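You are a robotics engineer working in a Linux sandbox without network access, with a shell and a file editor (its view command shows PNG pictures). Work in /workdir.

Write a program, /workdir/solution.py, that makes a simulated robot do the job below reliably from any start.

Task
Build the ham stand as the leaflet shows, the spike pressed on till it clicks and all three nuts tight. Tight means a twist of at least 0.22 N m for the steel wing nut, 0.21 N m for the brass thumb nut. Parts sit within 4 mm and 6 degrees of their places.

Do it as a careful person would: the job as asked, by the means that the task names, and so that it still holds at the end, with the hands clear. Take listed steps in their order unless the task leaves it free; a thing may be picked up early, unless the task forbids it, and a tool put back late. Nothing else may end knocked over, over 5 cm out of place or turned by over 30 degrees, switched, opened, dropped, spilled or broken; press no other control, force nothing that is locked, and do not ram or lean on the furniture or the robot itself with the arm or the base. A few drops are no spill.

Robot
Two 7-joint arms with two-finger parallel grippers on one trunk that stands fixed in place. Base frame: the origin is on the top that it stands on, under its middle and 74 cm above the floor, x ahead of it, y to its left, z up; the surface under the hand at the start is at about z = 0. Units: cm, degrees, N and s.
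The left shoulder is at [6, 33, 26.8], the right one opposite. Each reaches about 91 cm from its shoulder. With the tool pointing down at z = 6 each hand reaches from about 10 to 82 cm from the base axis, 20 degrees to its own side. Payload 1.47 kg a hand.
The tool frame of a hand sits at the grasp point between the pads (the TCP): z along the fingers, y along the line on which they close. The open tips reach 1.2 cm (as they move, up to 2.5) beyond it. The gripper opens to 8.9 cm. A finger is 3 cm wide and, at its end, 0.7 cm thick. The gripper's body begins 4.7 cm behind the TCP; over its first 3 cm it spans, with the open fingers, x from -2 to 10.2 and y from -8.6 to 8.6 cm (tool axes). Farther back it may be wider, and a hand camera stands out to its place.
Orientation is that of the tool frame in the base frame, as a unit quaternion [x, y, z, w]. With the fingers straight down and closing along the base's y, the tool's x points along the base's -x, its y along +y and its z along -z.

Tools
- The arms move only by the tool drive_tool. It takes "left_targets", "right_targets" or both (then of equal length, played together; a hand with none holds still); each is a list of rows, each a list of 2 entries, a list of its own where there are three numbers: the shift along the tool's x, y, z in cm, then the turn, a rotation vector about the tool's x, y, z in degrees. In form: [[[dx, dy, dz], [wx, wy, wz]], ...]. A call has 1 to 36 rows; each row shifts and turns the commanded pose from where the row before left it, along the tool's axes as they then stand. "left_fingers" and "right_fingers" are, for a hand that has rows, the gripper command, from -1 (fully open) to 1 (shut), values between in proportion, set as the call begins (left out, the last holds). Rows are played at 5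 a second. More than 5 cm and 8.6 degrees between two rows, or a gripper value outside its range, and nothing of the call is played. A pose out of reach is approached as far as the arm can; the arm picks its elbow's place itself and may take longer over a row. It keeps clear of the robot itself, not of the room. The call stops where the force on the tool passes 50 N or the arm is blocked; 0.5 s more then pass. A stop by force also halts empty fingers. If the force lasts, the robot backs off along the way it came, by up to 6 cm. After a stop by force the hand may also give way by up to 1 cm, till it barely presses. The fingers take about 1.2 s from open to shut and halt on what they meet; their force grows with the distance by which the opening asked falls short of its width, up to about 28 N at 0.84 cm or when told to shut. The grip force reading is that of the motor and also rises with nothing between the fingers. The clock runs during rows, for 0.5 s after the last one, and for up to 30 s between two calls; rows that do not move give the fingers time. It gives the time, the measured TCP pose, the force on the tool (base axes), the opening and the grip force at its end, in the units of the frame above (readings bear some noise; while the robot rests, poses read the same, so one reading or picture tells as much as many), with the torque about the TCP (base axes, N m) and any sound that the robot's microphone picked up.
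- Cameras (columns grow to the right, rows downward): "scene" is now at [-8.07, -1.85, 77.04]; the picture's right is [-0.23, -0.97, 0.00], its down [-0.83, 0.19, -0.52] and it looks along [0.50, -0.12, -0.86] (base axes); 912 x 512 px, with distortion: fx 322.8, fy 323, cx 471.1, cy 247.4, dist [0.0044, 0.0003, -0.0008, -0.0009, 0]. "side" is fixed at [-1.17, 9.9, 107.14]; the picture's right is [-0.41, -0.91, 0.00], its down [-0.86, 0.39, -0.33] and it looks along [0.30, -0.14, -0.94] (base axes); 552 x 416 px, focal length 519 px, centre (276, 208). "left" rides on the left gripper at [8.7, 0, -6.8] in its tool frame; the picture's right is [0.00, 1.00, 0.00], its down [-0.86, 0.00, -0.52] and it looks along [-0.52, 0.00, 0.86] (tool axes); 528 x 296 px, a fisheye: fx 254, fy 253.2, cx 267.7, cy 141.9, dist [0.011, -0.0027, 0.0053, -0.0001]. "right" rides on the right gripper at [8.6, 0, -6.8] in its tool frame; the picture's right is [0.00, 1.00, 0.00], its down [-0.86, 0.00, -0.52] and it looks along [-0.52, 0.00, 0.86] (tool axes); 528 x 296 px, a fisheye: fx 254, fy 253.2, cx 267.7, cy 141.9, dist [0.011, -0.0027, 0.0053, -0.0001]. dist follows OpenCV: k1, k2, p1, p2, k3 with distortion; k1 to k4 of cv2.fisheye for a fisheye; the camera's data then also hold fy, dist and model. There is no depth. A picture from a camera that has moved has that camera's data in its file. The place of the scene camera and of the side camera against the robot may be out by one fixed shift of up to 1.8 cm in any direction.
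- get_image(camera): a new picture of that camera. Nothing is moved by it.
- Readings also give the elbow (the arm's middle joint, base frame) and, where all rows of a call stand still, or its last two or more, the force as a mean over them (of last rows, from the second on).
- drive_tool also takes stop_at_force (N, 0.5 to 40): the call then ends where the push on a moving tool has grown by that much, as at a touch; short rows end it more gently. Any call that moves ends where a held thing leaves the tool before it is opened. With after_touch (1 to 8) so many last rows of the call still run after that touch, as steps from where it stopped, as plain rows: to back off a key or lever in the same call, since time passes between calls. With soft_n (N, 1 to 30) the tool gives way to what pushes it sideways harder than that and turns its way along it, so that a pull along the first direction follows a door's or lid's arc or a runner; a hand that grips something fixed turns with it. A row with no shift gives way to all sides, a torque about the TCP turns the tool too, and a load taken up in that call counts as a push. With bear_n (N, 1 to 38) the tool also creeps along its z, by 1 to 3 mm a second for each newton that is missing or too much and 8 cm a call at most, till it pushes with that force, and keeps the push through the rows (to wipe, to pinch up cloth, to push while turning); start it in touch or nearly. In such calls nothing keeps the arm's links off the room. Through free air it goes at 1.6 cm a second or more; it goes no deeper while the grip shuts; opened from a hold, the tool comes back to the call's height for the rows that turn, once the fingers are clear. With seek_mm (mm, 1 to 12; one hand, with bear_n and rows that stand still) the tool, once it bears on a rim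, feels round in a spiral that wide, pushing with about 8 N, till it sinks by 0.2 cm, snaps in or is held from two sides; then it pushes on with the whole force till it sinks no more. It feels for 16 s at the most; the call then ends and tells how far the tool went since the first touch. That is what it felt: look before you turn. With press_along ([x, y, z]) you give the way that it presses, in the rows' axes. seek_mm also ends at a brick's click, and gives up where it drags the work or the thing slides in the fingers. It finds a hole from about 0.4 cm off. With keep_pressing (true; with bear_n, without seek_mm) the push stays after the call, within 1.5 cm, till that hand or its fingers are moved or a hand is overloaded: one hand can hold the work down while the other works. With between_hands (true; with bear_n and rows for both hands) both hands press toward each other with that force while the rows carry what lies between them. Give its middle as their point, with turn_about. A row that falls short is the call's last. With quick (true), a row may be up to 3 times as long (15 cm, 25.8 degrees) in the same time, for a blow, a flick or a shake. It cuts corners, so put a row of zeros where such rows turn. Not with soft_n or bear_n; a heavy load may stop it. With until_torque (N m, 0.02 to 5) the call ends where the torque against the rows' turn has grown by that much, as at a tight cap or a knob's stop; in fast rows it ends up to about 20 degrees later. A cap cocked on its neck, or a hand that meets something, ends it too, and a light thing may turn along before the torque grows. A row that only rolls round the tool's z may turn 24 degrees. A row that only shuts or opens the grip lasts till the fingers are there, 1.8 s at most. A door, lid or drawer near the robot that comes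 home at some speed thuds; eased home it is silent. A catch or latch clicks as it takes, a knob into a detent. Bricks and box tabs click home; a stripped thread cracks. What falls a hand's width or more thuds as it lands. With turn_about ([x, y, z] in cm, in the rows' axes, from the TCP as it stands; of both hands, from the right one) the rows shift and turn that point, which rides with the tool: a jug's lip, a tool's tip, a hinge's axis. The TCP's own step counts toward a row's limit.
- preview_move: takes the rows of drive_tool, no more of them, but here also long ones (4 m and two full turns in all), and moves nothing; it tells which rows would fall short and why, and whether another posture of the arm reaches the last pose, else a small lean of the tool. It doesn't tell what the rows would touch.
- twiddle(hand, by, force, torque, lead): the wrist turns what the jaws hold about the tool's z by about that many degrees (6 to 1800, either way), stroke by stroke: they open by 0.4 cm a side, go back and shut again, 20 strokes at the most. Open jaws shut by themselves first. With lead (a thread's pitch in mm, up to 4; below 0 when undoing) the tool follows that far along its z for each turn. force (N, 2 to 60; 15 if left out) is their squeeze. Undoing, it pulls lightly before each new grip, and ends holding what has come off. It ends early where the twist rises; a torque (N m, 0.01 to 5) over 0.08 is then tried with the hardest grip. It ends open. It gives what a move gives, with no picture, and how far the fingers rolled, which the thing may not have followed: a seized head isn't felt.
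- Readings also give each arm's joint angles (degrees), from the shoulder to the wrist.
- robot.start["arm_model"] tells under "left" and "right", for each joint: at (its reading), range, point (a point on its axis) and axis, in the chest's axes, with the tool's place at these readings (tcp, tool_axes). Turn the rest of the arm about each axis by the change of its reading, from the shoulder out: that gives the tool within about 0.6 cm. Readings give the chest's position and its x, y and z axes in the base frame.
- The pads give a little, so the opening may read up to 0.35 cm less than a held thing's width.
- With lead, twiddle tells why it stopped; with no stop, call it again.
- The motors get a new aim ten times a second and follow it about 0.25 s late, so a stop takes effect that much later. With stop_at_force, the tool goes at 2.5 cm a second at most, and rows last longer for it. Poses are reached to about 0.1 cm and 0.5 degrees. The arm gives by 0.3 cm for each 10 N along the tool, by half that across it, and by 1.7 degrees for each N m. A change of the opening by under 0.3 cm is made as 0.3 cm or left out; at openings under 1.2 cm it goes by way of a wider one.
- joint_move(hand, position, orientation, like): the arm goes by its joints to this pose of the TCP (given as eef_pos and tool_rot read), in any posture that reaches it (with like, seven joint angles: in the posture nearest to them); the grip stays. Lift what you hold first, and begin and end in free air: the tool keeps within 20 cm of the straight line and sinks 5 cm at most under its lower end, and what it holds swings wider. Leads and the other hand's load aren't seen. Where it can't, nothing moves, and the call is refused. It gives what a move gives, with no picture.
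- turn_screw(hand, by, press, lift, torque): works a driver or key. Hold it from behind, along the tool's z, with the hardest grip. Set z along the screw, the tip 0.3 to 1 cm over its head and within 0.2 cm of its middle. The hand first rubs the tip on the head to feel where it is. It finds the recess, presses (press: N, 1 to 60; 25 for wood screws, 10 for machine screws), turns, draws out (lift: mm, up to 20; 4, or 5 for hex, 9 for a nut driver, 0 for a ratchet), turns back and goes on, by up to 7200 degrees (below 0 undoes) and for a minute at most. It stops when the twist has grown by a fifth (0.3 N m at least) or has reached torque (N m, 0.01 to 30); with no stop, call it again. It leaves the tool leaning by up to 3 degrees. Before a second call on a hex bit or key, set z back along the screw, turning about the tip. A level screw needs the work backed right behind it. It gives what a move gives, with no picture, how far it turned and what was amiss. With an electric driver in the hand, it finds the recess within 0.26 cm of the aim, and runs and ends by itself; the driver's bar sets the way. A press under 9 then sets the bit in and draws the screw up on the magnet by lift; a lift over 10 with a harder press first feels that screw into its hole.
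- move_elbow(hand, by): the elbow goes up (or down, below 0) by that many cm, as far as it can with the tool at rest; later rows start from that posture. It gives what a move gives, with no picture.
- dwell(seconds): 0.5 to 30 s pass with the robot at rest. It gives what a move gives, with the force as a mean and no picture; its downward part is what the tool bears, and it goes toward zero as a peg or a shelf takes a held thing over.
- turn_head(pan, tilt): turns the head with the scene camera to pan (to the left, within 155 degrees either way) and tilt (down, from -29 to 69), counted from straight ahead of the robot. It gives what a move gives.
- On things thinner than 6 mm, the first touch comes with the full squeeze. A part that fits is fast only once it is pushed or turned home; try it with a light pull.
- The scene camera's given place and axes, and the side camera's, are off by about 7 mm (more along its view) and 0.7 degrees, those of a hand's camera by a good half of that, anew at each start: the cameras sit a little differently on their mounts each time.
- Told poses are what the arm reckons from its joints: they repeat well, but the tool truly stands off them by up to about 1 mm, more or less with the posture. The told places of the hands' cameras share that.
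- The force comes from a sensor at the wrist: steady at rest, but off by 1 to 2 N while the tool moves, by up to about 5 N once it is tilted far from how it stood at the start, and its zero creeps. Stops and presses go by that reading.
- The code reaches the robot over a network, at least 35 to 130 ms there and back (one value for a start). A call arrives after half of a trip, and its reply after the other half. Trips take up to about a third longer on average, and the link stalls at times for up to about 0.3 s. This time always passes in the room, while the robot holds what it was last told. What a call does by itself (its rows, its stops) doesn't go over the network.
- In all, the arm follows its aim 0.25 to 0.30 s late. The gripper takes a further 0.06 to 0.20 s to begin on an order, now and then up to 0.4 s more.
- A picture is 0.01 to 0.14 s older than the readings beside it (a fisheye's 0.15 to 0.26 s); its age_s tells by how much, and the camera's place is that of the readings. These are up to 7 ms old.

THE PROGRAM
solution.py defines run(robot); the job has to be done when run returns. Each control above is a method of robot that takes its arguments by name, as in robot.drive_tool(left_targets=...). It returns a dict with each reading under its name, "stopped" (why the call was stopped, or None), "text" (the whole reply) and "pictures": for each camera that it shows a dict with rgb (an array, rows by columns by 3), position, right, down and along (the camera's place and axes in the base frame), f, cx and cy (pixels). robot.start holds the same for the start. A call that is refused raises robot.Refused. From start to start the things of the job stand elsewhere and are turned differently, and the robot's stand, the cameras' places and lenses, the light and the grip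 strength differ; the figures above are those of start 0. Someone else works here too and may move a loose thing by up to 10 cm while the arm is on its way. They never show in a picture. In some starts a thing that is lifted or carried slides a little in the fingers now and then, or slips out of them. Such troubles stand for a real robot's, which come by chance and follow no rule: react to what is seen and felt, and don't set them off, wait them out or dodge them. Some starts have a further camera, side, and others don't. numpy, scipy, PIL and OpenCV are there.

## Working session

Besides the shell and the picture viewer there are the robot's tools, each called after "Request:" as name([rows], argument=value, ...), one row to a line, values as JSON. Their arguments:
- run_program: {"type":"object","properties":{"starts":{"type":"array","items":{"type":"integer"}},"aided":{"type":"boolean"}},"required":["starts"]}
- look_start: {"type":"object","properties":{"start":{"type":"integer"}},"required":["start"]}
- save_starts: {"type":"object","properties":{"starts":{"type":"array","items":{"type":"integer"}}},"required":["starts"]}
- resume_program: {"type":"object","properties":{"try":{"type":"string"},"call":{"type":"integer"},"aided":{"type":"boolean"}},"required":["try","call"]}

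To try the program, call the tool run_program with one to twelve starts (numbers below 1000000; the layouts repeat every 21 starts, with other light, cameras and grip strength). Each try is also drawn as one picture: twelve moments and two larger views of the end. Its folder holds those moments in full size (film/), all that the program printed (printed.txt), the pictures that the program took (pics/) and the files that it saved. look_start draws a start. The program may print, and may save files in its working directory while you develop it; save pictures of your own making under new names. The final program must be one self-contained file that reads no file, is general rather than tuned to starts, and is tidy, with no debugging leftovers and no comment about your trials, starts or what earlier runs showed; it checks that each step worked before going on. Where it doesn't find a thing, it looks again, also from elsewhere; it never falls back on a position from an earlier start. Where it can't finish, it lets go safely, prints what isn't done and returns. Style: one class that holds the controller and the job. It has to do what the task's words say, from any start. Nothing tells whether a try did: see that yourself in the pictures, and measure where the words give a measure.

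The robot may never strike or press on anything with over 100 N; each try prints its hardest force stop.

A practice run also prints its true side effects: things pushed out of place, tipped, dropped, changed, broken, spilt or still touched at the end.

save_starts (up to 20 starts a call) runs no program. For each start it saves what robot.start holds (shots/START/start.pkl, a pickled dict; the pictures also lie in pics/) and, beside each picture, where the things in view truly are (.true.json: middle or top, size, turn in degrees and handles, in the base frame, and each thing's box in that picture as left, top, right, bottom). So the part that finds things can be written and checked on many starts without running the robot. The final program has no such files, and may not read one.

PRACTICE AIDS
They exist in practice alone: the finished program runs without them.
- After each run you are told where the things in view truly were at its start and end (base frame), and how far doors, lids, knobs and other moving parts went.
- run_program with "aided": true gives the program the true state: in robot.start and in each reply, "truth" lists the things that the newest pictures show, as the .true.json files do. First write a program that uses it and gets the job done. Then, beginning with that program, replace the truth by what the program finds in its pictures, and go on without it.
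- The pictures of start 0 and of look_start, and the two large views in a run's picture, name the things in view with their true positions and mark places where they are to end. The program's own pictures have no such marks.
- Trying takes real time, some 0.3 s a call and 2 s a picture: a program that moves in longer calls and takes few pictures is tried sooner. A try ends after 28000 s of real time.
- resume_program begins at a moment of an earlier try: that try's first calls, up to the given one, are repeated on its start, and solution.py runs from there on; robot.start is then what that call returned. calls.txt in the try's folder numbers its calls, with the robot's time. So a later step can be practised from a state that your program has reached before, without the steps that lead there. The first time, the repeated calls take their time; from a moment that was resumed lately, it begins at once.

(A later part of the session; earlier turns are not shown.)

```bash
cd /workdir; cat src/d_arm.py
```

```text
    # ------------------------------------------------------------------ readings

    def call(self, control, **arguments):
        reply = getattr(self.robot, control)(**arguments)
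        self.readings.update(reply)
        self.settled = control == "dwell"
        self.clicked |= "heard: snap" in reply["text"]
        for hand in filter(self.load, HANDS):
            if self.is_empty(hand):
                thing = self.load(hand)
                thing.pose = pose(self.held_pose(thing)[:3, 3] * (1, 1, 0)) @ thing.kind.rests[0]
                self.debug("DROP", thing.kind.name, self.held_pose(thing)[:3, 3])  # DBG
                thing.hand = None
                self.lose(thing, "has left the fingers")
        return reply

    def tool(self, hand):
        return pose(self.readings[hand + "_eef_pos"],
                    Rotation.from_quat(self.readings[hand + "_tool_rot"]).as_matrix())

    def joints(self, hand):
        return np.array(self.readings[hand + "_joint angles"], float)

    def width(self, hand):
        return self.readings[hand + "_width"]

    def is_empty(self, hand):
        return self.width(hand) < 0.2 or self.readings[hand + "_grip_force"] < 8

    def force(self, hand):
        return np.array(self.readings[hand + "_ft_force"], float)

    def rest(self, seconds=0.5):
        return self.call("dwell", seconds=seconds)

    # ---------------------------------------------------------------- kinematics

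    def read_arm(self, hand):
        """The arm's joint axes, tool and collision balls with all joints at zero."""
        model = self.robot.start["arm_model"][hand]
        chain = pose(self.readings["chest position"], np.array(self.readings["chest axes"]).T)
        points, axes = [], []
        for angle, point, axis in zip(model["at"], np.array(model["point"]), model["axis"]):
            points.append(carry(chain, point[None])[0])
            axes.append(chain[:3, :3] @ unit(axis))
            chain = chain @ pose(point) @ turn(axis, -angle) @ pose(-point)
        tool = chain @ pose(model["tcp"], np.array(model["tool_axes"]).T)
        mirror = (1, 1 if hand == "right" else -1, 1)
        return Record(points=np.array(points), axes=np.array(axes), tool=tool,
                      limits=np.array(model["range"]).T, shoulder=points[0],
                      link=np.r_[ARM_BALLS[:, 0], [7] * len(HAND_BALLS)].astype(int),
                      balls=np.vstack([points[0] + ARM_BALLS[:, 1:4] * mirror,
                                       carry(tool, HAND_BALLS[:, :3])]),
                      radii=np.r_[ARM_BALLS[:, 4], HAND_BALLS[:, 3]])

    def links(self, hand, joints):
        """For each row of joint angles, how the base and the seven links are moved."""
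        arm = self.arms[hand]
        joints = np.radians(np.atleast_2d(joints))
        frames = np.tile(np.eye(4), (8, len(joints), 1, 1))
        for k, (point, axis) in enumerate(zip(arm.points, arm.axes)):
            step = frames[0].copy()
            step[:, :3, :3] = Rotation.from_rotvec(joints[:, k, None] * axis).as_matrix()
            step[:, :3, 3] = point - step[:, :3, :3] @ point
            frames[k + 1] = frames[k] @ step
        return frames

    def tool_at(self, hand, joints):
        return self.links(hand, joints)[7] @ self.arms[hand].tool

    def balls(self, hand, joints):
        arm = self.arms[hand]
        frames = self.links(hand, joints)[arm.link]
        return np.einsum("bnij,bj->nbi", frames[..., :3, :], np.c_[arm.balls, arm.link * 0 + 1])

    def solve(self, hand, goals, seeds, rounds=25):
        """Joint angles for tool poses, with each seed's third joint kept; NaN where it fails."""
        arm, free = self.arms[hand], [0, 1, 3, 4, 5, 6]
        joints = np.array(seeds, float)
        busy = np.arange(len(joints))
        for _ in range(rounds):
            frames = self.links(hand, joints[busy])
            tools = frames[7] @ arm.tool
            twist = goals[busy, :3, :3] @ tools[:, :3, :3].transpose(0, 2, 1)
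            error = np.c_[(goals[busy, :3, 3] - tools[:, :3, 3]) / 30,
                          Rotation.from_matrix(twist).as_rotvec()]
            axes = np.einsum("knij,kj->nki", frames[free][..., :3, :3], arm.axes[free])
            points = np.einsum("knij,kj->nki", frames[free][..., :3, :],
                               np.c_[arm.points[free], np.ones(6)])
            slopes = np.dstack([np.cross(axes, tools[:, None, :3, 3] - points) / 30, axes])
            step = np.linalg.solve(slopes @ slopes.transpose(0, 2, 1) + 1e-3 * np.eye(6),
                                   slopes @ error[..., None])[..., 0]
            step /= np.maximum(1, np.abs(step).max(axis=1, keepdims=True) / 0.5)
            joints[np.ix_(busy, free)] += np.degrees(step)
            busy = busy[np.linalg.norm(error, axis=1) > 1e-3]
            if not len(busy):
                break
        joints[busy] = np.nan
        middle = arm.limits.mean(axis=0)
        return (joints - middle + 180) % 360 - 180 + middle

    def seeds(self, hand, goals, swivel, flipped):
        """Elbow-up postures that point at the goals; a flipped wrist reaches nearer to the base."""
        arm = self.arms[hand]
        towards = goals[:, :3, 3] - 22 * goals[:, :3, 2] - arm.shoulder
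        heading = np.degrees(np.arctan2(towards[:, 1], towards[:, 0])) * arm.axes[0, 2]
        wrist = (150 * np.sign(swivel), -50) if flipped else (0, 65)
        seeds = np.tile([0, 5, swivel, 110, *wrist, 0.0], (len(goals), 1))
        seeds[:, 0] = heading - swivel
        twist = self.tool_at(hand, seeds)[:, :3, :3].transpose(0, 2, 1) @ goals[:, :3, :3]
        roll = np.arctan2(twist[:, 1, 0] - twist[:, 0, 1], twist[:, 0, 0] + twist[:, 1, 1])
        seeds[:, 6] = np.degrees(roll) * np.sign(arm.axes[6] @ arm.tool[:3, 2])
        return seeds

    # ----------------------------------------------------------------- clearance

    def own_room(self, hand, joints):
        """Least distance of the arm from itself, the trunk and the other arm's column."""
        arm, other = self.arms[hand], self.arms[self.other(hand)]
        balls = self.balls(hand, joints)
        inner, outer, links = arm.link <= 2, arm.link >= 5, slice(len(ARM_BALLS) + 1)
        gaps = (np.linalg.norm(balls[:, inner, None] - balls[:, None, outer], axis=3)
                - arm.radii[inner, None] - arm.radii[outer])
        column = np.linalg.norm((other.balls - other.shoulder)[:, :2], axis=1) < 1.5
        fixed = np.vstack([TRUNK_BALLS[2:], np.c_[other.balls[column], other.radii[column]]])
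        return np.min([gaps.min(axis=(1, 2)), self.pillar_room(self.tool_at(hand, joints)),
                       self.ball_gap(balls[:, links], arm.radii[links], fixed)], axis=0)

    def pillar_room(self, tools):
        """How far the gripper, open or shut, keeps from the feet and columns of the robot."""
        outline = np.vstack([self.hand_shape(OPEN).probes[::2], self.hand_shape(OPEN).corners,
                             self.hand_shape(1.8, fingers).corners])
        pillars = [(0, 0, 0, 4.2, 5), (-2, 0, -0.1, 3.4, 80)]
        for x, y, _ in (arm.shoulder for arm in self.arms.values()):
            pillars += [(x + 1.3, y, 0, 5.4, 6), (x, y, 0, 5.2, 30)]
        room = np.full(len(tools), 8.0)
        for x, y, slant, radius, top in pillars:
            near = np.linalg.norm(tools[:, :2, 3] - (x, y), axis=1) < 28
            xs, ys, zs = np.moveaxis(carry(tools[near], outline), 2, 0)
            gaps = np.maximum(np.hypot(xs - x - slant * zs, ys - y) - radius, zs - top - 1)
            room[near] = np.minimum(room[near], gaps.min(axis=1) - GUARD)
        return room

    @staticmethod
    def ball_gap(balls, radii, others):
        distances = np.linalg.norm(balls[:, :, None] - others[:, :3], axis=3)
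        return (distances - radii[:, None] - others[:, 3]).min(axis=(1, 2))

    def arms_gap(self, hand, joints, other_joints):
        """Least distance between the two arms, with room for the other's fingers."""
        other = self.other(hand)
        others = np.vstack([np.c_[self.balls(other, other_joints)[0], self.arms[other].radii],
                            np.r_[self.tool_at(other, other_joints)[0, :3, 3], 6.0]])
        balls = np.hstack([self.balls(hand, joints), self.tool_at(hand, joints)[:, None, :3, 3]])
        return self.ball_gap(balls, np.r_[self.arms[hand].radii, 3.0], others)

    def obstacles(self, but=()):
        return [thing for thing in self.things if thing.pose is not None
                and thing.hand is None and not any(thing is skipped for skipped in but)]

    def arm_room(self, hand, joints, but=()):
        """Least distance of the arm's links from the table and the things on it."""
        arm = self.arms[hand]
        moving = (arm.link > 1) & (arm.link < 7)
        balls, radii = self.balls(hand, joints)[:, moving], arm.radii[moving]
        gaps = balls[..., 2] - radii
        for thing in self.obstacles(but):
            local = carry(inverse(thing.pose), balls)
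            near = np.linalg.norm(local - thing.shape.middle, axis=2) < thing.shape.radius + 12
            depth = np.max([depth_in(body, local[near]) for body in thing.shape.solids], axis=0)
            gaps[near] = np.minimum(gaps[near], -depth - (radii * near)[near])
        return gaps.min(axis=1)

    def room(self, model, poses, things, enough=4.0):
        """Least distance of a model, at each of its poses, from the things."""
        gaps = np.full(len(poses), float(enough))
        for thing in things:
            local = inverse(thing.pose) @ poses
            middles = carry(local, model.middle[None])[:, 0]
            near = np.flatnonzero(np.linalg.norm(middles - thing.shape.middle, axis=1)
                                  < model.radius + thing.shape.radius + enough)
            for moved, still, frames in ((model, thing.shape, local[near]),
                                         (thing.shape, model, inverse(local[near]))):
                points = carry(frames, moved.probes)
                low, high = still.corners.min(axis=0), still.corners.max(axis=0)
                row, column = np.nonzero(((points > low - enough) & (points < high + enough))
                                         .all(axis=2))
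                depth = np.max([depth_in(body, points[row, column]) for body in still.solids],
                               axis=0)
                np.minimum.at(gaps, near[row], -depth)
        return gaps

    @staticmethod
    def height(model, poses):
        """Least distance of a model, at each of its poses, from the table."""
        return carry(poses, model.corners)[..., 2].min(axis=-1)

    def postures(self, hand, courses, but=()):
        """For each course of tool poses, the best posture at its first pose and what it costs.

        The cost is infinite where the arm cannot follow the course.
        """
        courses = np.asarray(courses)
        low, high = self.arms[hand].limits
        spare = np.array([15, 12, 15, 3, 12, 12, 12])
        shoulder = np.r_[self.arms[self.other(hand)].shoulder + 5 * Z, 16.0][None]
        best, costs = np.zeros((len(courses), 7)), np.full(len(courses), np.inf)
        for swivel, flipped in SWIVELS:
            rows = np.flatnonzero(costs > 1 + abs(swivel) / 60 + 5 * flipped)
            if not len(rows):
                break
            joints = self.seeds(hand, courses[rows, 0], swivel, flipped)
            cost = np.zeros(len(rows))
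            for k in range(courses.shape[1]):
                solved = self.solve(hand, courses[rows, k], joints)
                good = ((solved > low + spare) & (solved < high - spare)).all(axis=1)
                if k:
                    good &= (np.abs(solved - joints) < 75).all(axis=1)
                first = (first if k else solved)[good]
                rows, joints, cost = rows[good], solved[good], cost[good]
                if not len(rows):
                    break
                room = np.minimum(self.own_room(hand, joints), self.arm_room(hand, joints, but))
                slack = (np.minimum(joints - low, high - joints) - spare).min(axis=1)
                crowding = -self.ball_gap(self.balls(hand, joints), self.arms[hand].radii, shoulder)
                cost = np.maximum(cost, np.where(room < 0.3, np.inf, np.clip(5 - room, 0, 5) ** 2 / 5
                                                 + np.clip(crowding, 0, None) / 2
                                                 + np.clip(25 - slack, 0, 25) / 12))
            cost += abs(swivel) / 60 + 5 * flipped
            better = cost < costs[rows]
            best[rows[better]], costs[rows[better]] = first[better], cost[better]
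        return best, costs

    # -------------------------------------------------------------------- motion

    @staticmethod
    def other(hand):
        return HANDS[1 - HANDS.index(hand)]

    def load(self, hand):
        return next((thing for thing in self.things if thing.hand == hand), None)

    def hand_shape(self, width, build=gripper):
        key = round(width * 10), build
        if key not in self.grippers:
            self.grippers[key] = build(key[0] / 10)
        return self.grippers[key]

    def gaps(self, hand, postures, berth=BERTH):
        """For each posture, by how much it keeps the distances that a way through free air needs."""
        tools, things, load = self.tool_at(hand, postures), self.obstacles(), self.load(hand)
        model = self.hand_shape(self.width(hand))
        gaps = [self.own_room(hand, postures) - 0.5,
                self.arms_gap(hand, postures, self.joints(self.other(hand))) - 0.5,
                self.arm_room(hand, postures) - berth]
        for model, poses in [(model, tools)] + ([(load.shape, tools @ load.grip)] if load else []):
            gaps += [self.room(model, poses, things) - berth, self.height(model, poses) - berth]
        return np.array(gaps)

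    def touches(self, hand, tool):
        """Whether the arm would meet anything if the tool drove to a pose near by."""
        joints = self.solve(hand, tool[None], self.joints(hand)[None])
        return np.isnan(joints).any() or self.gaps(hand, joints, 0)[2:].min() < -0.12

    def way_is_clear(self, hand, start, end, berth):
        """Near its ends, the way between two postures may be as tight as the ends themselves."""
        way = np.linspace(start, end, int(np.abs(end - start).max() / 2) + 3)
        gaps = self.gaps(hand, way, berth)
        ease = np.clip(1.3 - np.abs(way - way[[0, -1], None]).max(axis=2) / 12, 0, 1)
        allowance = np.clip(0.3 - gaps[:, [0, -1], None], 0, None) * ease
        return (gaps + allowance.max(axis=1)).min() > 0

    def raised(self, hand, joints, berth):
        """Postures with the tool drawn back or lifted and, higher up, also made upright."""
        tool = self.tool_at(hand, joints)[0]
        upright = pose(tool[:3, 3]) @ upended(-tool[:3, 2]) @ pose(axes=tool[:3, :3])
        inward = unit((self.arms[hand].shoulder - tool[:3, 3]) * (1, 1, 0))
        goals = [goal for by in (5, 10, 16) for goal in (shift(z=by) @ tool, tool @ shift(z=-by))]
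        goals += [pose(back * inward + Z * max(level - tool[2, 3], 0)) @ start
                  for start in (tool, upright) for level in (24, 38, 52) for back in (0, 12, -10)]
        solved = self.solve(hand, np.array(goals), np.tile(joints, (len(goals), 1)))
        low, high = self.arms[hand].limits
        good = ((solved > low + 3) & (solved < high - 3) & (np.abs(solved - joints) < 100))
        solved = np.vstack([joints, np.unique(solved[good.all(axis=1)].round(1), axis=0)])
        gaps = self.gaps(hand, solved, berth)
        return solved[(gaps > np.minimum(gaps[:, :1] - 0.2, 0)).all(axis=0)]

    def detours(self, hand, ends, berth):
        """Clear postures near the ends of a way: with the arm swung round, or drawn at random."""
        low, high = self.arms[hand].limits
        changes = np.vstack([np.outer((-40, -20, 20, 40), np.eye(7)[0]),
                             self.chance.normal(0, 20, (20, 7))])
        postures = np.clip(np.vstack([end + changes for end in ends]), low + 8, high - 8)
        return postures[self.gaps(hand, postures, berth).min(axis=0) > 0]

    def route(self, hand, goal, berth, winding):
        """The shortest clear chain of postures to the goal, by way of raised ones if need be."""
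        start = self.joints(hand)
        between = [np.r_[joints[0] + joints[2], PARKED[1:6], joints[6]] for joints in (start, goal)]
        between += list(self.detours(hand, (start, goal), berth)) if winding else []
        stops = np.vstack([self.raised(hand, start, berth), between,
                           self.raised(hand, goal, berth)[::-1]])
        changes = np.abs(stops[:, None] - stops)
        costs = changes.max(axis=2) + 0.2 * changes.sum(axis=2) + 40
        cleared = set()
        for _ in range(400 if winding else 90):
            _, before = dijkstra(costs, indices=0, return_predecessors=True)
            chain = [len(stops) - 1]
            while chain[0] > 0:
                chain.insert(0, before[chain[0]])
            if chain[0] < 0:
                break
            for leg in set(zip(chain, chain[1:])) - cleared:
                if not self.way_is_clear(hand, *stops[list(leg)], berth):
                    costs[leg] = costs[leg[::-1]] = np.inf
                    break
                cleared.add(leg)
            else:
                return list(stops[chain[1:]])
        return []

    def travel(self, hand, goal):
        """Takes the arm to a posture by its joints, the other arm giving way."""
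        self.make_way(hand, goal)
        for _ in range(8):
            route = next(filter(None, (self.route(hand, goal, BERTH / share, winding)
                                       for winding in (False, True) for share in (1, 2, 4))), None)
            if not route: self.debug("NOROUTE", hand, goal.tolist())  # DBG
            if not route:
                break
            if all(self.swing(hand, end) for end in route):
                return
        raise RuntimeError(f"the {hand} arm finds no clear way")

    def swing(self, hand, end):
        """Moves the joints; where that is refused, the tool leads a little way. Tells if it arrived."""
        change = np.abs(end - self.joints(hand))
        legs = int(max(change[:6].max() / 70, change[6] / 170)) + (change.max() > 0.5)
        for joints in np.linspace(self.joints(hand), end, legs + 1)[1:]:
            tool, start = self.tool_at(hand, joints)[0], self.joints(hand)
            try:
                stopped = self.call("joint_move", hand=hand, position=tool[:3, 3].tolist(),
                                    orientation=Rotation.from_matrix(tool[:3, :3]).as_quat().tolist(),
                                    like=joints.tolist())["stopped"]
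            except self.robot.Refused:
                share = min(1, 20 / np.abs(joints - start).max())
                stopped = self.move(hand, self.tool_at(hand, start + share * (joints - start))[0], 1.0,
                                    stop_at_force=10)
                if not stopped and gap_between(self.tool(hand), tool)[0] > 0.5:
                    return False
            if stopped:
                raise RuntimeError(f"the {hand} arm was stopped on its way")
        return True

    def make_way(self, hand, goal):
        """Parks the other arm, turned away, if it stands near the way to this posture."""
        other = self.other(hand)
        way = np.linspace(self.joints(hand), goal, 12)
        now = self.joints(other)
        if self.parking or self.arms_gap(hand, way, now).min() > 9:
            return
        parks = [np.r_[heading, PARKED[1:6]] for heading in (-70, -40, -100, -10)]
        parks += [np.r_[shoulder, 10, -45 - shoulder, 95, 0, 95] for shoulder in (50, 85, 115)]
        park = max((np.r_[joints, np.clip(now[6], -90, 90)] for joints in parks), key=lambda joints:
                   min(self.arms_gap(hand, way, joints).min(), 12) - np.abs(joints - now).max() / 100)
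        self.parking = True
        try:
            self.travel(other, park)
        finally:
            self.parking = False

    def rows(self, hand, goal, step):
        """The rows that drive the tool straight to a pose, in the whole mm that the arm takes."""
        start = self.tool(hand)
        distance, angle = gap_between(start, goal)
        count = int(max(distance / step, angle / 8)) + 1
        way = np.round(goal[:3, 3] - start[:3, 3], 1) / count
        spin = turn_between(start, goal) / count * (angle > FINEST_TURN)
        rows, axes = [], start[:3, :3]
        for _ in range(count):
            rows.append([(axes.T @ way).tolist(), spin.tolist()])
            axes = axes @ Rotation.from_rotvec(spin, degrees=True).as_matrix()
        return rows

    def approach(self, hand, posture, tool):
        """Goes to a posture from which the tool can drive on to a pose; else that pose is barred."""
        self.barred.append((hand, tool))
        self.travel(hand, posture)
        preview = self.robot.preview_move(**{hand + "_targets": self.rows(hand, tool, 2.0)})
        if "fall short" in preview["text"]:
            raise RuntimeError(f"the {hand} hand cannot reach in there")
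        self.barred.pop()

    def move(self, hand, goal, step=3.0, **options):
        """Drives the tool straight to a pose; tells whether the call was stopped."""
        rows = self.rows(hand, goal, step)
        for first in range(0, len(rows), 36):
            if self.drive(hand, rows[first:first + 36], **options):
                return True
        return False

    def drive(self, hand, rows, **options):
        return self.call("drive_tool", **{hand + "_targets": rows}, **options)["stopped"]

    def lift(self, hand, by, step=1.0, **options):
        return self.move(hand, shift(z=by) @ self.tool(hand), step, **options)

    def set_opening(self, hand, width):
        self.drive(hand, [STILL], **{hand + "_fingers": max(1 - 2 * width / OPEN, -1.0)})
```

```bash
cd /workdir; cat src/f_plan.py
```

```text
    # ------------------------------------------------------------------ planning

    def leans(self, tools, width):
        """What these tool poses' lean and nearness to the table cost; infinite if they touch it."""
        lean = tilt(-tools[..., :3, 2])
        costs = np.where(lean < 76, lean / 30, np.inf)
        for opening, least in ((width, -0.03), (gaping(width), 0.1)):
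            able = np.isfinite(costs)
            height = self.height(self.hand_shape(opening), tools[able])
            costs[able] += np.where(height > least, 8 * np.clip(0.25 - height, 0, None), np.inf)
        return costs

    def efforts(self, hand, thing, tools, width, rise, loaded, sweep=0):
        """What it costs to take or put a thing at these tool poses, and the postures to start from.

        The empty hand comes or goes along its fingers, the loaded one by way of the offset rise.
        With sweep, the tool also rolls by that much either way.
        """
        things = self.obstacles([thing])
        fixed = [other for other in things if other.host or other is self.board]
        loose = [other for other in things if not (other.host or other is self.board)]
        wide, shut = self.hand_shape(gaping(width)), self.hand_shape(width)
        rolls = [tools @ turn(Z, angle) for angle in range(-sweep, sweep + 1, 45)]
        stages = [(shut, pose(rise * share) @ tools) for share in (0, 0.3, 0.6, 1)]
        stages += [(wide, poses) for poses in rolls + [tools @ shift(z=-by) for by in (2, 4, HOVER)]]
        stages += [(self.hand_shape(SWEEP), poses) for poses in rolls if sweep]
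        sight = carry(tools, np.linspace(EYE, (0, 0, 0), 14))
        costs = np.zeros(len(tools))
        for other in things:
            local = carry(inverse(other.pose), sight)
            for body in (body for body in other.shape.solids if not body.odd):
                costs[(depth_in(body, local) > 0).any(axis=1)] = 5
        for model, poses in stages:
            rows = np.flatnonzero(np.isfinite(costs))
            room = self.room(model, poses[rows], loose, 1.6)
            clear = (room > 0.35) & (self.room(model, poses[rows], fixed, 0.3) > 0.22)
            costs[rows] = np.where(clear, np.maximum(costs[rows], 2 * (1.6 - room)), np.inf)
        ends = [tools @ shift(z=-HOVER), pose(rise) @ tools][::-1 if loaded else 1]
        courses = np.stack([ends[0], tools, ends[1]] + (
            rolls[len(rolls) // 2::-1] + rolls[1:] if sweep else []), axis=1)
        rows, joints = np.flatnonzero(np.isfinite(costs)), np.zeros((len(tools), 7))
        joints[rows], strain = self.postures(hand, courses[rows], [thing])
        costs[rows] += strain
        return costs, joints

    def bars(self, hand, tools):
        """An infinite cost for tool poses like those at which this hand has failed."""
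        costs = np.zeros(tools.shape[:-2])
        for side, barred in self.barred:
            unlike = np.linalg.norm((tools - barred) * (7, 7, 7, 0.3), axis=(-1, -2))
            costs[(unlike < 2) & (side == hand)] = np.inf
        return costs

    def cheapest(self, hand, thing, tools, costs, *work):
        """For each row of tool poses: the least cost, its column and the posture to start from."""
        wrists = tools[..., :3, 3] - 22 * tools[..., :3, 2]
        outward = wrists - self.arms[hand].shoulder
        stretch = np.linalg.norm(outward, axis=-1)
        costs = np.where(stretch < 73, costs + self.bars(hand, tools), np.inf)
        guesses = (costs + np.clip(np.abs(stretch - 46) - 12, 0, None) / 6
                   + 3 * np.abs((unit(outward)[..., :2] * tools[..., :2, 2]).sum(axis=-1)))
        tried = np.isfinite(costs) & (guesses.argsort(axis=1).argsort(axis=1)
                                      < max(4, 480 // len(tools)))
        totals, joints = np.full(costs.shape, np.inf), np.zeros(costs.shape + (7,))
        totals[tried], joints[tried] = self.efforts(hand, thing, tools[tried], *work)
        best = np.arange(len(tools)), (totals + costs).argmin(axis=1)
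        return (totals + costs)[best], best[1], joints[best]

    def pickups(self, hand, thing, grip, chosen):
        """For some holds of a grip: the cost of taking the thing so, the pose and the posture."""
        tools = grip.tools[chosen]
        if thing.hand or thing.pose is None:
            return np.full(len(tools), 0 if thing.hand in (hand, None) else np.inf), tools, tools
        picks = (thing.pose @ thing.kind.symmetries) @ tools[:, None]
        free = self.room(self.hand_shape(gaping(grip.width)), thing.pose @ tools, [thing], 0.4) > 0.3
        costs = np.where(free[:, None], self.leans(picks, grip.width), np.inf)
        costs, column, starts = self.cheapest(hand, thing, picks, costs, grip.width, LIFT * Z, False)
        return costs, picks[np.arange(len(tools)), column], starts

    def plan(self, thing, frames, frame_costs, stances, rise=LIFT * Z, plumb=False):
        """The best hand and hold to take a thing to a frame; None if there is no way.

        The frames differ only in place and heading. A stance is a cost and a pose in such a frame.
        A plumb hold has the tool's z on the thing's own.
        """
        best, kind = Record(cost=np.inf), thing.kind
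        grips = kind.grips[:1 if plumb else None]
        if thing.hand:
            grips = [Record(tools=inverse(thing.grip)[None], costs=np.zeros(1),
                            width=thing.plan.width)]
        for grip in grips:
            askew = (np.abs(grip.tools[:, :2, 2:]) > (0.06, 0.3)).any(axis=(1, 2))
            taking = np.where(plumb & askew, np.inf, 0)
            if thing.pose is not None and not thing.hand:
                taking += self.leans((thing.pose @ kind.symmetries) @ grip.tools[:, None],
                                     grip.width).min(axis=1)
            able, own = np.isfinite(taking), np.full((len(stances), len(taking)), np.inf)
            for row, (cost, stance) in zip(own, stances):
                row[able] = cost + grip.costs[able] + self.leans(
                    frames[0] @ stance @ grip.tools[able], grip.width)
            own[own > np.sort(own, axis=0)[:2].max(axis=0)] = np.inf
            guesses = (own + taking).ravel()
            order = np.argsort(guesses)[:np.isfinite(guesses).sum()]
            for batch in np.split(order, [12, 36, 84, 180, 372, 756, 1200, 1700]):
                if not len(batch) or guesses[batch[0]] + frame_costs.min() + 0.7 > best.cost:
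                    break
                stance, hold = np.divmod(batch, len(grip.tools))
                goals = frames @ np.array([stances[k][1] for k in stance])[:, None]
                for hand in HANDS:
                    costs, picks, starts = self.pickups(hand, thing, grip, hold)
                    costs, frame, ends = self.cheapest(
                        hand, thing, goals @ grip.tools[hold][:, None],
                        (costs + own[stance, hold])[:, None] + frame_costs,
                        grip.width, rise, True, 90 * (plumb and kind.pitch > 0))
                    k = costs.argmin()
                    if costs[k] < best.cost:
                        best = Record(cost=costs[k], hand=hand, start=starts[k], pick=picks[k],
                                      end=ends[k], goal=goals[k, frame[k]], frame=frames[frame[k]],
                                      tool=grip.tools[hold[k]], width=grip.width, failed=False)
        return best if np.isfinite(best.cost) else None

    def plan_seating(self, thing, seat):
        """A way to put a thing into its seat; some come in from aside, to see or pass the upright."""
        kind = thing.kind
        turns = SPACER.symmetries if kind.pitch else kind.symmetries
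        rise = seat[:3, :3] @ (3 * (kind in (BRACE, SADDLE, BAR)), 0, kind.entry + 2.5)
        return self.plan(thing, seat @ turns, np.zeros(len(turns)), [(0, np.eye(4))], rise,
                         kind.pitch > 0 or kind is SPIKE)

    def free_spots(self, thing):
        """Places where there is room for a thing on the table, and their costs."""
        radius = min(thing.shape.radius, 8 + 5 * (thing.pose[2, 2] < 0.9))
        spots = np.array([(x, y, 0) for x in range(14, 62, 4) for y in range(-60, 61, 4)], float)
        room = self.room(shape([lathe([(radius, 0), (radius, 9)], sides=8)], spacing=0.6),
                         np.array([pose(spot) for spot in spots]), self.obstacles([thing]), 9)
        good = (room > 2.5) & (self.inland(spots) > radius + 8)
        costs = (9 - room) / 3 + np.linalg.norm(spots - thing.pose[:3, 3], axis=1) / 40
        return spots[good], costs[good]

    def onward_costs(self, thing, seat, frames):
        """For each frame, what it would cost to pick a thing up from there for its seat."""
        with supposed(thing, pose=None, hand=None):
            onward = self.plan_seating(thing, seat)
            if not onward:
                return 0
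            picks = (frames[:, None] @ thing.kind.symmetries[:2]) @ onward.tool
            return np.minimum(self.cheapest(onward.hand, thing, picks, np.zeros(picks.shape[:2]),
                                            onward.width, LIFT * Z, False)[0], 15)

    def makeshift(self, thing):
        """A stance in which a thing goes down as it lies, or as it hangs in an upright hand."""
        if not thing.hand:
            return 4, on_table(thing.shape, thing.pose)
        at = on_table(thing.shape, DOWN @ thing.grip)
        tips = (at @ inverse(thing.grip))[2, 3] - fingertip(1.8)
        return 8, shift(z=max(0.3 - tips, 0)) @ at

    def plan_staging(self, thing, seat):
        """A way to put a thing down upright for a hand to take it to its seat, or a step to that.

        Frames cost more each time that they have been thought of or used, so that none is clung to.
        """
        spots, costs = self.free_spots(thing)
        if not len(spots):
            return None
        frames = np.array([pose(spot) @ turn(Z, angle)
                           for spot in spots for angle in range(0, 360, 45)])
        costs = np.repeat(costs, 8) + sum(3 * alike(frames, frame) for frame in thing.staged)
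        final = costs + self.onward_costs(thing, seat, frames)

        def raising():
            tipped = tilt(thing.pose[:3, 2]) > 25
            return self.plan(thing, frames, final, [stance[1:] for stance in thing.kind.stances
                                                    if stance[0] < 5 and (tipped or stance[1] < 0.1)])

        plan, lying, steps = raising(), tilt(thing.pose[:3, 2]), []
        better = [stance[1:] for stance in thing.kind.stances if 5 < stance[0] < lying - 15]
        same = [stance[1:] for stance in thing.kind.stances
                if abs(stance[0] - lying) < 15 and stance[1] < 0.1] + [self.makeshift(thing)]
        for stances in (better, same):
            for _ in range(4 if stances else 0):
                step = None if plan else self.plan(thing, frames, costs, stances)
                if not step:
                    break
                with supposed(thing, pose=settled(thing.kind, step.goal), hand=None):
                    plan = raising() and step
                steps.append(step)
                costs = costs + 6 * alike(frames, step.frame)
        return plan or next(iter(steps), None)

    def plan_erecting(self, thing):
        """The best hand and hold to swing the lying upright up about its foot."""
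        at = thing.pose @ turn(Z, 180 * (thing.pose[2, 0] < 0))
        arc = np.array([at @ FOOT @ turn(Z, -angle) @ inverse(FOOT) for angle in range(0, 91, 15)])
        best = Record(cost=np.inf)
        for grip in ROD_GRIPS:
            courses = arc @ grip.tools[:, None]
            costs = grip.costs + self.leans(courses, grip.width).max(axis=1)
            for tools in courses.swapaxes(0, 1):
                able = np.flatnonzero(np.isfinite(costs))
                costs[able[self.room(self.hand_shape(gaping(grip.width)), tools[able],
                                     self.obstacles([thing]), 0.6) < 0.5]] = np.inf
            chosen = np.argsort(costs)[:min(np.isfinite(costs).sum(), 300)]
            courses = np.concatenate([courses[chosen, :1] @ shift(z=-HOVER), courses[chosen],
                                      courses[chosen, -1:] @ shift(z=-HOVER)], axis=1)
            for hand in HANDS if len(chosen) else ():
                joints, strain = self.postures(hand, courses, [thing])
                totals = costs[chosen] + strain + self.bars(hand, courses[:, 1])
                k = totals.argmin()
                if totals[k] < best.cost:
                    best = Record(cost=totals[k], hand=hand, start=joints[k], pick=courses[k, 1],
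                                  goal=arc[-1], tool=grip.tools[chosen[k]], width=grip.width,
                                  failed=False)
        return best if np.isfinite(best.cost) else None

    def ways_out(self, thing):
        """Directions over the table, those first that lead a thing soonest into the open."""
        weight = carry(thing.pose, np.array([thing.kind.weight]))[0]
        floor = pose((*weight[:2], self.height(thing.shape, thing.pose)))
        halo = shape([lathe([(thing.shape.radius + 4, z) for z in (0.5, 1.2)], sides=12)])

        def crowding(way):
            return (sum(20 * overlap(halo, pose(DRAG * way) @ floor, other)
                        + 60 * overlap(thing.shape, pose(way + Z / 5) @ thing.pose, other)
                        for other in self.obstacles([thing]))
                    - sum(min(np.linalg.norm((weight + DRAG * way - foot)[:2]), 18)
                          for foot in [0, *(arm.shoulder for arm in self.arms.values())])
                    - min(self.inland((weight + DRAG * way)[None])[0], 10))

        return sorted(circle(1, 0, sides=16), key=crowding)

    def plan_dragging(self, thing, on_top):
        """A way to move a thing into the open with shut fingertips, on its top or from behind."""
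        weight = carry(thing.pose, np.array([thing.kind.weight]))[0]
        model, floor = self.hand_shape(0), self.height(thing.shape, thing.pose)
        turns = np.array([turn(Z, heading) @ turn(Y, lean) @ DOWN @ turn(Z, roll)
                          @ shift(z=-fingertip(0)) for lean in (0, 15, 30, 45)
                          for heading in range(0, 360, 45 if lean else 360)
                          for roll in range(0, 360, 30)])
        for way in self.ways_out(thing)[:5 if on_top else 9]:
            side = Z if on_top else -way
            eye, middle = carry(inverse(thing.pose), weight + np.outer((30, 0), side))
            touch = weight + side * 30 * (1 - free_shares(thing.shape, eye, middle[None], 0.2)[0])
            tools = pose(touch - 0.2 * side) @ turns
            if not on_top:
                tools = np.vstack([pose(gap * side) @ tools for gap in (1.2, 2.0)])
                tools[:, 2, 3] += floor + 0.3 - self.height(model, tools)
                tools = tools[self.room(model, tools, [thing], 0.4) > 0.3]
            way = way * (DRAG if on_top else DRAG + 2)
            for hand in self.nearest_hands(weight) if len(tools) else ():
                costs, column, starts = self.cheapest(
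                    hand, thing, tools[None], self.leans(tools[None], 0), 0, way, False)
                if np.isfinite(costs[0]):
                    return Record(hand=hand, start=starts[0], pick=tools[column[0]], way=way,
                                  on_top=on_top)
        return None
```

```bash
cd /workdir; cat src/g_track.py; cat dev/devbase.py dev/x6.py
```

```text
    # ------------------------------------------------------------- keeping track

    def note(self, thing, at):
        """Notes where a thing is; what sits on it goes along."""
        thing.pose = at
        for other in self.things:
            if other.host is thing:
                self.note(other, at @ other.seat)

    def lose(self, thing, why):
        """Marks a thing as one to look for, and breaks off what is being done."""
        thing.sure = False
        if thing.kind is not UPRIGHT or not thing.done:
            thing.host = None
        raise RuntimeError(f"the {thing.kind.name} {why}")

    def hidden(self, thing, at, view):
        return len(self.open_edges(view, thing, at)) < 20

    def confirm(self, thing, view):
        """Fits a loose part to a picture near its noted pose; false if it is seen not to be there."""
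        kind, was = thing.kind, thing.pose
        if self.hidden(thing, was, view):
            return True
        spread = (*RESTING[:5], 0.1) if kind.round and abs(was[2, 2]) > 0.9 else RESTING
        starts = np.array([was @ turn(Z, angle) for angle in (0, *kind.alike)])
        trials = [self.fit(thing, start, [view], spread, (8, 6, 4, 3, 2, 1.5)) for start in
                  starts[self.height(kind.shape, starts) > self.height(kind.shape, was) - 0.15]]
        if max(edges for _, edges in trials) < 0.8:
            trials += [self.fit(thing, pose(offset) @ was, [view], spread, (5, 3, 2, 1.5))
                       for radius in (0.4, 0.9) for offset in circle(radius, 0, sides=7)]
        at, edges = max(trials, key=lambda found: found[1]
                        + 0.4 * self.likeness(thing, found[0], view)[0])
        self.debug("confirm", thing.kind.name, f"{edges:.2f}", np.array(self.likeness(thing, at, view)), (at - thing.pose)[:3, 3], turn_between(thing.pose, at))  # DBG
        if edges < (0.25 if kind is SPIKE else 0.42):
            return False
        self.note(thing, steadied(kind, was, at))
        return True

    def check_host(self, host, view):
        """Measures anew where the board is with all that sits on it, and then the host by itself."""
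        board = self.board
        riders = [thing for thing in self.things if thing.done and thing.host
                  and not (thing.kind.round or thing.kind.pitch)]
        if all(self.hidden(thing, thing.pose, view) for thing in [board, *riders]):
            return
        at, edges = max((self.fit(board, board.pose, [view], STANDING, windows, riders=riders)
                         for windows in ((2, 2, 1.5), (8, 6, 4, 3, 2, 1.5))), key=lambda found: found[1])
        self.debug("confirm board", f"{edges:.2f}", [0], (at - board.pose)[:3, 3], turn_between(board.pose, at))  # DBG
        if edges < 0.42:
            self.lose(board, "is no longer where it was")
        self.note(board, at)
        at, edges = self.fit(host, at if host is board else at @ host.seat, [view], MORTISED)
        self.debug("host", f"{edges:.2f}", (at - host.pose)[:3, 3], turn_between(host.pose, at))  # DBG
        self.note(host, at)

    def slipped(self, thing, view, at, pivot, slides, spread):
        """Fits a thing that may have slid down between the fingers or swung about a pivot there.

        Gives the share of its edges that were found, and its pose.
        """
        closing = view.tool[:3, 1]
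        down = unit(closing * closing[2] - Z)
        axes = np.c_[np.cross(closing, down), closing, down]

        def trial(slide, swing):
            start = pose(slide * down + pivot) @ turn(closing, swing) @ pose(-pivot) @ at
            found, edges = self.fit(thing, start, [view], spread, (6, 4, 2, 1.5), axes)
            doubt = 0.1 * (abs((found - at)[:3, 3] @ down) > 0.17) + (swing != 0) * (
                0.1 + abs(swing) / 200)
            likeness = 0 if thing.kind is SPIKE else self.likeness(thing, found, view)[0]
            return edges + 0.4 * likeness - doubt, edges, found

        trials = [trial(slide, 0) for slide in slides]
        if max(edges for _, edges, _ in trials) < 0.75:
            trials += [trial(slide, side * swing) for slide in slides[::2]
                       for swing in (6, 13, 22, 33, 46, 60) for side in (1, -1)]
        return max(trials, key=lambda found: found[0])[1:]

    def regauge(self, thing):
        """Measures how a held thing sits between the fingers."""
        view, width = self.look(thing.hand), self.width(thing.hand)
        anchor = view.tool @ thing.anchor
        if self.hidden(thing, anchor, view):
            return view
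        pad = (view.tool @ shift(z=fingertip(width) - 0.7))[:3, 3]
        edges, at = self.slipped(thing, view, anchor, pad, np.arange(-0.9, 2.2, 0.3), SLID)
        distance, angle = gap_between(at, anchor)
        risen = (at - anchor)[2] @ np.r_[thing.shape.middle, 1] > 0.2 and angle < 10
        if edges > (0.7 if risen else 0.4) and (distance > 0.2 or angle > 3):
            thing.anchor = inverse(view.tool) @ at
        else:
            at, edges = self.fit(thing, anchor, [view], HELD, axes=view.tool[:3, :3])
        thing.sure = edges > 0.33 and abs(width - thing.plan.width) < 0.4
        thing.grip = inverse(view.tool) @ at if thing.sure else thing.anchor
        self.debug("held", thing.kind.name, f"{edges:.2f}", (inverse(view.tool) @ (at - anchor))[:3, 3], turn_between(anchor, at))  # DBG
        return view

    def check_seated(self, thing, view):
        """Makes sure that a thing that has been let go is in its seat; in doubt, from all round."""
        def sits(edges, at):
            self.debug("seated", thing.kind.name, f"{edges:.2f}", (at - thing.pose)[:3, 3], turn_between(thing.pose, at))  # DBG
            return edges > 0.4 and sits_in(at, thing.pose)

        if self.hidden(thing, thing.pose, view):
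            return
        middle = carry(thing.pose, thing.shape.middle[None])[0]
        edges, at = self.slipped(thing, view, thing.pose, middle, np.arange(0, -2.2, -0.35), SEATED)
        if not sits(edges, at):
            views = self.close_views(thing) + [view]
            at, edges = max((self.fit(thing, start, views, SEATED) for start in (thing.pose, at)),
                            key=lambda found: found[1])
            if not sits(edges, at):
                self.note(thing, at)
                self.lose(thing, "does not sit in its place")

    def views_from(self, hand, tools, most):
        """Pictures from up to so many of the tool poses, of those that the hand can well reach."""
        if not self.load(hand) and self.width(hand) < OPEN - 0.5:
            self.set_opening(hand, OPEN)
        joints, costs = self.postures(hand, np.array(tools)[:, None])
        chosen = [k for k in np.flatnonzero(costs < 4)
                  if self.gaps(hand, joints[k, None])[3:].min() > 0][:most]
        views, postures = [], list(joints[chosen])
        while postures:
            postures.sort(key=lambda posture: np.abs(posture - self.joints(hand)).sum())
            with suppress(RuntimeError, self.robot.Refused):
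                self.travel(hand, postures.pop(0))
                views.append(self.look(hand))
        return views

    def overview(self, hand, height):
        """Pictures of the table all round an arm, from above everything on it."""
        foot = self.arms[hand].shoulder * (1, 1, 0)
        tools = [pose(foot) @ turn(Z, heading) @ shift(reach, 0, height) @ turn(Z, 180)
                 @ turn(Y, EYE_TILT + lean) @ DOWN @ pose(-EYE)
                 for heading, reach, lean in ((-62, 34, -12), (-22, 58, 0), (0, 34, -12),
                                              (22, 58, 0), (62, 34, -12))]
        return self.views_from(hand, tools, len(tools))

    def nearest_hands(self, place):
        return sorted(HANDS, key=lambda hand: np.linalg.norm(self.arms[hand].shoulder - place)
                      + 25 * bool(self.load(hand)))

    def calibrate(self, hand, earlier):
        """Finds how the camera sits on its hand, from pictures of the board from all round."""
        board = self.board
        near = carry(inverse(board.pose), self.arms[hand].shoulder[None])[0, 0]
        target = carry(board.pose, np.array([[np.clip(near / 3, -10, 10), 0, BOARD_TOP]]))[0]
        first = self.chance.uniform(0, 120)
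        tools = [viewpoint(target, first + heading + 30 * k, lean, distance)
                 for k, (lean, distance) in enumerate([(10, 29), (31, 27), (45, 33), (25, 38)])
                 for heading in (0, 120, 240)]
        views = self.views_from(hand, tools, 6) + earlier
        spread, trials = (0.08, 0.08, 0.01, 0.05, 0.05, 0.2), []
        starts = [board.pose]
        if not self.calibrated:
            spread, starts = (1, 1, 0.01, 0.05, 0.05, 2), [board.pose, board.pose @ turn(Z, 180)]
        for at in starts:
            self.mounts[hand] = np.eye(4)
            for windows in ((14, 10, 7, 5, 3), (3, 2, 2, 1.5)):
                at, edges = self.fit(board, at, views, spread, windows, mount=True)
            trials.append((edges, at, self.mounts[hand]))
        self.debug("calibrated", hand, len(views), [round(trial[0], 2) for trial in trials])  # DBG
        edges, at, self.mounts[hand] = max(trials, key=lambda trial: trial[0])
        if edges < 0.85:
            self.mounts[hand] = np.eye(4)
            self.lose(board, "is not where it seemed to be")
        if not self.calibrated:
            self.note(board, at)
        self.calibrated.add(hand)
        for view in views:
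            view.shades.clear()
        return views

    def identify(self, things, views, least, area=TABLE_AREA, top=0):
        """Shares out what the pictures show among things; with this merit a sighting is sure."""
        kinds = {thing.kind.name: thing for thing in things}
        found = [(merit, name, at) for name, thing in kinds.items()
                 for merit, at in self.sightings(thing, views, area, top)]
        placed = []
        for merit, name, at in sorted(found, key=lambda sighting: -sighting[0]):
            thing = next((thing for thing in things if thing.kind.name == name), None)
            if thing and not any(overlap(thing.shape, at, other) > 0.15 for other in placed):
                self.debug("found", name, f"{merit:.2f}", carry(at, thing.shape.middle[None])[0], at[2, :3], self.height(thing.shape, at).round(1))  # DBG
                things = [other for other in things if other is not thing]
                placed.append(thing)
                self.note(thing, at)
                thing.sure = merit > least

    def recheck(self, views):
        """Marks the loose things as missing that close pictures do not show where they were."""
        for thing in self.known(self.board):
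            near = [view for view in views if gap_between(view.told, thing.pose)[0] < 55]
            if near and thing.kind.grips and not thing.host and thing.kind is not SPIKE:
                likeness, seen = np.transpose([self.likeness(thing, thing.pose, view) for view in near])
                thing.sure = seen.sum() < 1.5 or (likeness * seen).max() > 0.3
                if not thing.sure: self.debug("gone", thing.kind.name, likeness, seen)  # DBG

    def close_views(self, thing):
        """Some pictures, from different sides, of the place where a thing is thought to be."""
        place = carry(thing.pose, thing.shape.middle[None])[0]
        distance, views = 23 + 1.3 * thing.shape.radius, []
        first = self.chance.uniform(0, 120)
        tools = [viewpoint(place, first + heading + 60 * k, lean, distance + farther)
                 for k, (lean, farther) in enumerate([(50, 0), (30, 0), (35, 4), (15, 8), (35, 16)])
                 for heading in (0, 120, 240)]
        for hand in self.nearest_hands(place):
            views += self.views_from(hand, tools, 4 - len(views)) if len(views) < 3 else []
        return views

    def inspect(self, thing, least):
        """Looks closely for a thing round the place where it is thought to be."""
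        place, views = carry(thing.pose, thing.shape.middle[None])[0], self.close_views(thing)
        if views:
            self.recheck(views)
            near = [other for other in self.missing() if other.pose is not None
                    and np.linalg.norm((other.pose - thing.pose)[:2, 3]) < 15]
            self.identify(near, views, least, (place[:2] - 16, place[:2] + 16), max(place[2] + 4, 9))

    def inspect_seat(self, thing, host, seat):
        """Looks whether a thing has dropped onto its seat; tells whether that has mounted it."""
        kind, lost, goal = thing.kind, thing.pose, host.pose @ seat
        thing.pose = shift(z=kind.entry / 2) @ goal
        views = [view for view in self.close_views(thing) if not self.hidden(thing, thing.pose, view)]
        trials = [self.fit(thing, shift(z=gap) @ goal @ turn(Z, angle), views, PERCHED)
                  for gap in np.arange(0, kind.entry + 0.8, 0.35) if len(views) > 1
                  for angle in range(0, 360 // len(kind.symmetries) if kind.pitch else 1, 18)]
        at, edges = max(trials, key=lambda found: found[1], default=(lost, 0))
        self.debug("on seat", kind.name, len(views), f"{edges:.2f}", (at - goal)[:3, 3], tilt(at[:3, 2]))  # DBG
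        thing.sure = edges > 0.62
        thing.pose = at if thing.sure else lost
        if thing.sure and sits_in(at, goal) and not (kind.pitch or kind is SPIKE):
            thing.host, thing.seat, thing.done = host, seat, True
        return thing.done

    def missing(self):
        return [thing for thing in self.things if not (thing.sure or thing.hand)]

    def sort_out(self, views, least, top=0):
        """Looks for all that is missing, the large things first so that they explain their pixels."""
        for smallest in (4, 0):
            for steel in (False, True):
                self.identify([thing for thing in self.missing() if thing.shape.radius > smallest
                               and (thing.kind.colour == "steel") == steel], views, least, top=top)

    def survey(self):
        """Finds the table and what is on it, and learns on the way how the cameras sit."""
        for hand in HANDS:
            self.lift(hand, max(40 - self.tool(hand)[2, 3], 0), 3.0)
        views, landmarks = {hand: [] for hand in HANDS}, self.things[:2]
        for height in (46, 41, 51):
            if not all(thing.sure for thing in landmarks):
                views = {hand: views[hand] + self.overview(hand, height) for hand in HANDS}
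                self.find_table(sum(views.values(), []))
                for kind in (BOARD, LEAFLET, UPRIGHT):
                    self.identify([thing for thing in self.missing() if thing.kind is kind],
                                  sum(views.values(), []), 0.45)
        if any(thing.pose is None for thing in landmarks):
            raise RuntimeError("the board or the leaflet is not to be seen")
        for hand in self.nearest_hands(self.board.pose[:3, 3]):
            views[hand] = self.calibrate(hand, views[hand])
        self.board.sure = True
        self.sort_out(sum(views.values(), []), 0.55)
        return True

    def search(self):
        """Finds again whatever is missing: near its last place, else anywhere on the table."""
        for thing in self.missing():
            if thing.pose is not None and not thing.sure:
                self.inspect(thing, 0.6)
        for height, least in ((42, 0.55), (48, 0.45)):
            if self.missing():
                views = [view for hand in HANDS for view in self.overview(hand, height)]
                self.recheck(views)
            for thing in sorted(self.missing(), key=lambda thing: -thing.shape.radius):
                found = sorted(self.sightings(thing, views, TABLE_AREA, 7), key=lambda match: match[0])
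                for _ in range(3):
                    if found and not thing.sure:
                        at = found[-1][1]
                        found = [match for match in found if gap_between(match[1], at)[0] > 12]
                        self.note(thing, at)
                        self.inspect(thing, least)


import pickle,os
np.set_printoptions(precision=2, suppress=True, linewidth=170)
TN={'ham stand board':BOARD,'wooden upright':UPRIGHT,'dark brace':BRACE,'steel spacer':SPACER,'hoof saddle':SADDLE,'clamp bar':BAR,'red drip cup':CUP,'black cradle':CRADLE,'steel wing nut':WING_NUT,'brass thumb nut':THUMB_NUT,'blunt spike':SPIKE,'leaflet':LEAFLET}
def truepose(t):
    k=TN[t['name']]; y=t['yaw']+(-90 if k is WING_NUT else 18 if k is THUMB_NUT else 0)
    return shift(*t['centre'][:2])@turn(Z,y+(180 if k in(SPIKE,WING_NUT) else 0))@k.rests[0]
class Counter:
    def __init__(s,robot): s.r=robot; s.n=0; s.start=robot.start; s.Refused=robot.Refused; s.log=open('log.txt','w'); s.truth=None
    def __getattr__(s,name):
        def f(**kw):
            s.n+=1
            try: r=getattr(s.r,name)(**kw)
            except s.Refused as e:
                s.log.write(f'{s.n} {name} REFUSED {e} {kw}\n'); s.log.flush(); raise
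            if r.get('truth'): s.truth=r['truth']
            k={a:(f'{len(b)}x{np.round(b[0],2).tolist()}' if a.endswith('targets') else np.round(b,2).tolist() if isinstance(b,list) else b) for a,b in kw.items()}
            extra=[l for l in [l.split('; the commanded')[0] for l in r['text'].split('\n')] if not l.startswith(('left_','right_','chest','head','time','left joints allow','right joints allow'))] if name!='get_image' else ''
            h=kw.get('hand') or ('left' if 'left_targets' in kw else 'right' if 'right_targets' in kw else None)
            st=' '.join(str(r.get(h+x)) for x in('_eef_pos','_ft_force','_wrist_torque','_width')) if h else ''
            s.log.write(f"{s.n} t={r.get('time')} {name} {k} -> {st} {extra}\n"); s.log.flush()
            return r
        return f
class Dev(HamStand):
    def __init__(s,robot):
        robot=Counter(robot)
        if 'arm_model' not in robot.start: robot.start=dict(robot.start,**{k:v for k,v in pickle.load(open('/workdir/runs/006_start0/start.pkl','rb')).items() if k=='arm_model'})
        super().__init__(robot)
    def debug(s,*a): s.robot.log.write('   # '+' '.join(map(str,a))+'\n'); s.robot.log.flush()
    def look(s,hand):
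        v=super().look(hand)
        pickle.dump((v.lens,{k:x for k,x in s.readings.items() if k!='pictures'},dict(s.state(),truth=s.robot.truth)),open(f'v{s.robot.n:04d}.pkl','wb'))
        return v
    def state(s):
        ix=lambda t:None if t is None else [u is t for u in s.things].index(True)
        return dict(things=[dict(vars(t),kind=None,shape=None,host=ix(t.host)) for t in s.things],mounts=s.mounts,calibrated=s.calibrated,table=s.table,arms=s.arms)
    def restore(s,st):
        for t,d in zip(s.things,st['things']):
            vars(t).update({k:v for k,v in d.items() if k not in('kind','shape')}); t.host=None if d['host'] is None else s.things[d['host']]
        s.mounts,s.calibrated,s.table,s.arms=st['mounts'],st['calibrated'],st['table'],st['arms']
    def checkpoint(s,name,extra=None):
        pickle.dump((s.state(),extra,s.robot.n),open(f'cp_{name}.pkl','wb')); s.debug(f'[cp {name} call {s.robot.n}]')
    def resume(s,d,name):
        st,extra,s.robot.n=pickle.load(open(f'/workdir/runs/{d}/cp_{name}.pkl','rb')); s.restore(st); return extra
    def resume_view(s,d,n):
        s.restore(pickle.load(open(f'/workdir/runs/{d}/v{n:04d}.pkl','rb'))[2]); s.robot.n=n
    def report(s):
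        s.checkpoint('survey'); tr=[t for t in (s.robot.start.get('truth') or []) if t['name'] in TN]; out=[]
        pickle.dump(tr,open('truth.pkl','wb'))
        for th in s.things:
            if th.pose is None: out.append('NONE '+th.kind.name); continue
            e=min([(np.linalg.norm(carry(th.pose,th.shape.middle[None])-carry(truepose(t),th.shape.middle[None])),min(gap_between(th.pose,truepose(t)@q)[1] for q in th.kind.symmetries)) for t in tr if TN[t['name']] is th.kind],default=(0,0))
            if any(u is not th and u.pose is not None and u.kind is th.kind and gap_between(u.pose,th.pose)[0]<1.5 for u in s.things): out.append('TWICE '+th.kind.name)
            if not th.sure or e[0]>.7 or (e[1]>22 and not th.kind.round): out.append(f"{th.kind.name}{'' if th.sure else '?'} {e[0]:.1f} {e[1]:.0f}")
        if out: print('survey:',', '.join(out))
    def off(s,th,host,seat):
        at=s.tool(th.hand)@th.grip; S=host.pose@seat
        return f"{host.pose[:3,:3].T@(at-S)[:3,3]} {host.pose[:3,:3].T@S[:3,:3]@turn_between(S,at)} F{s.force(th.hand)}"
def show(r): return [l[:70] for l in r['text'].split('\n') if not l.startswith(('left','right','chest','head'))]
# natural full job with logs, needs no aid
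class Stop(Exception): pass
class Data(Dev):
    sb=[]
    def debug(s,*a):
        super().debug(*a)
        if a[0]=='SETBACK':
            s.sb.append((sum(t.done for t in s.things),str(a[1]))); print('  @',s.robot.n)
            if s.sb[-5:]==[s.sb[-1]]*5 and 'left the f' not in s.sb[-1][1] or s.readings['time']>3500: raise Stop(s.sb[-1])
        if a[0]=='drag': print('drag @',s.robot.n)
def run(robot):
    j=Data(robot)
    try: j.build()
    except Exception as e:
        import traceback; print('EXC',traceback.format_exc()[-350:] if not isinstance(e,(Stop,RuntimeError)) else e)
    import time; print('done',sum(t.done for t in j.things),'cpu',round(time.process_time()),'t',j.readings['time'],'calls',j.robot.n)
```

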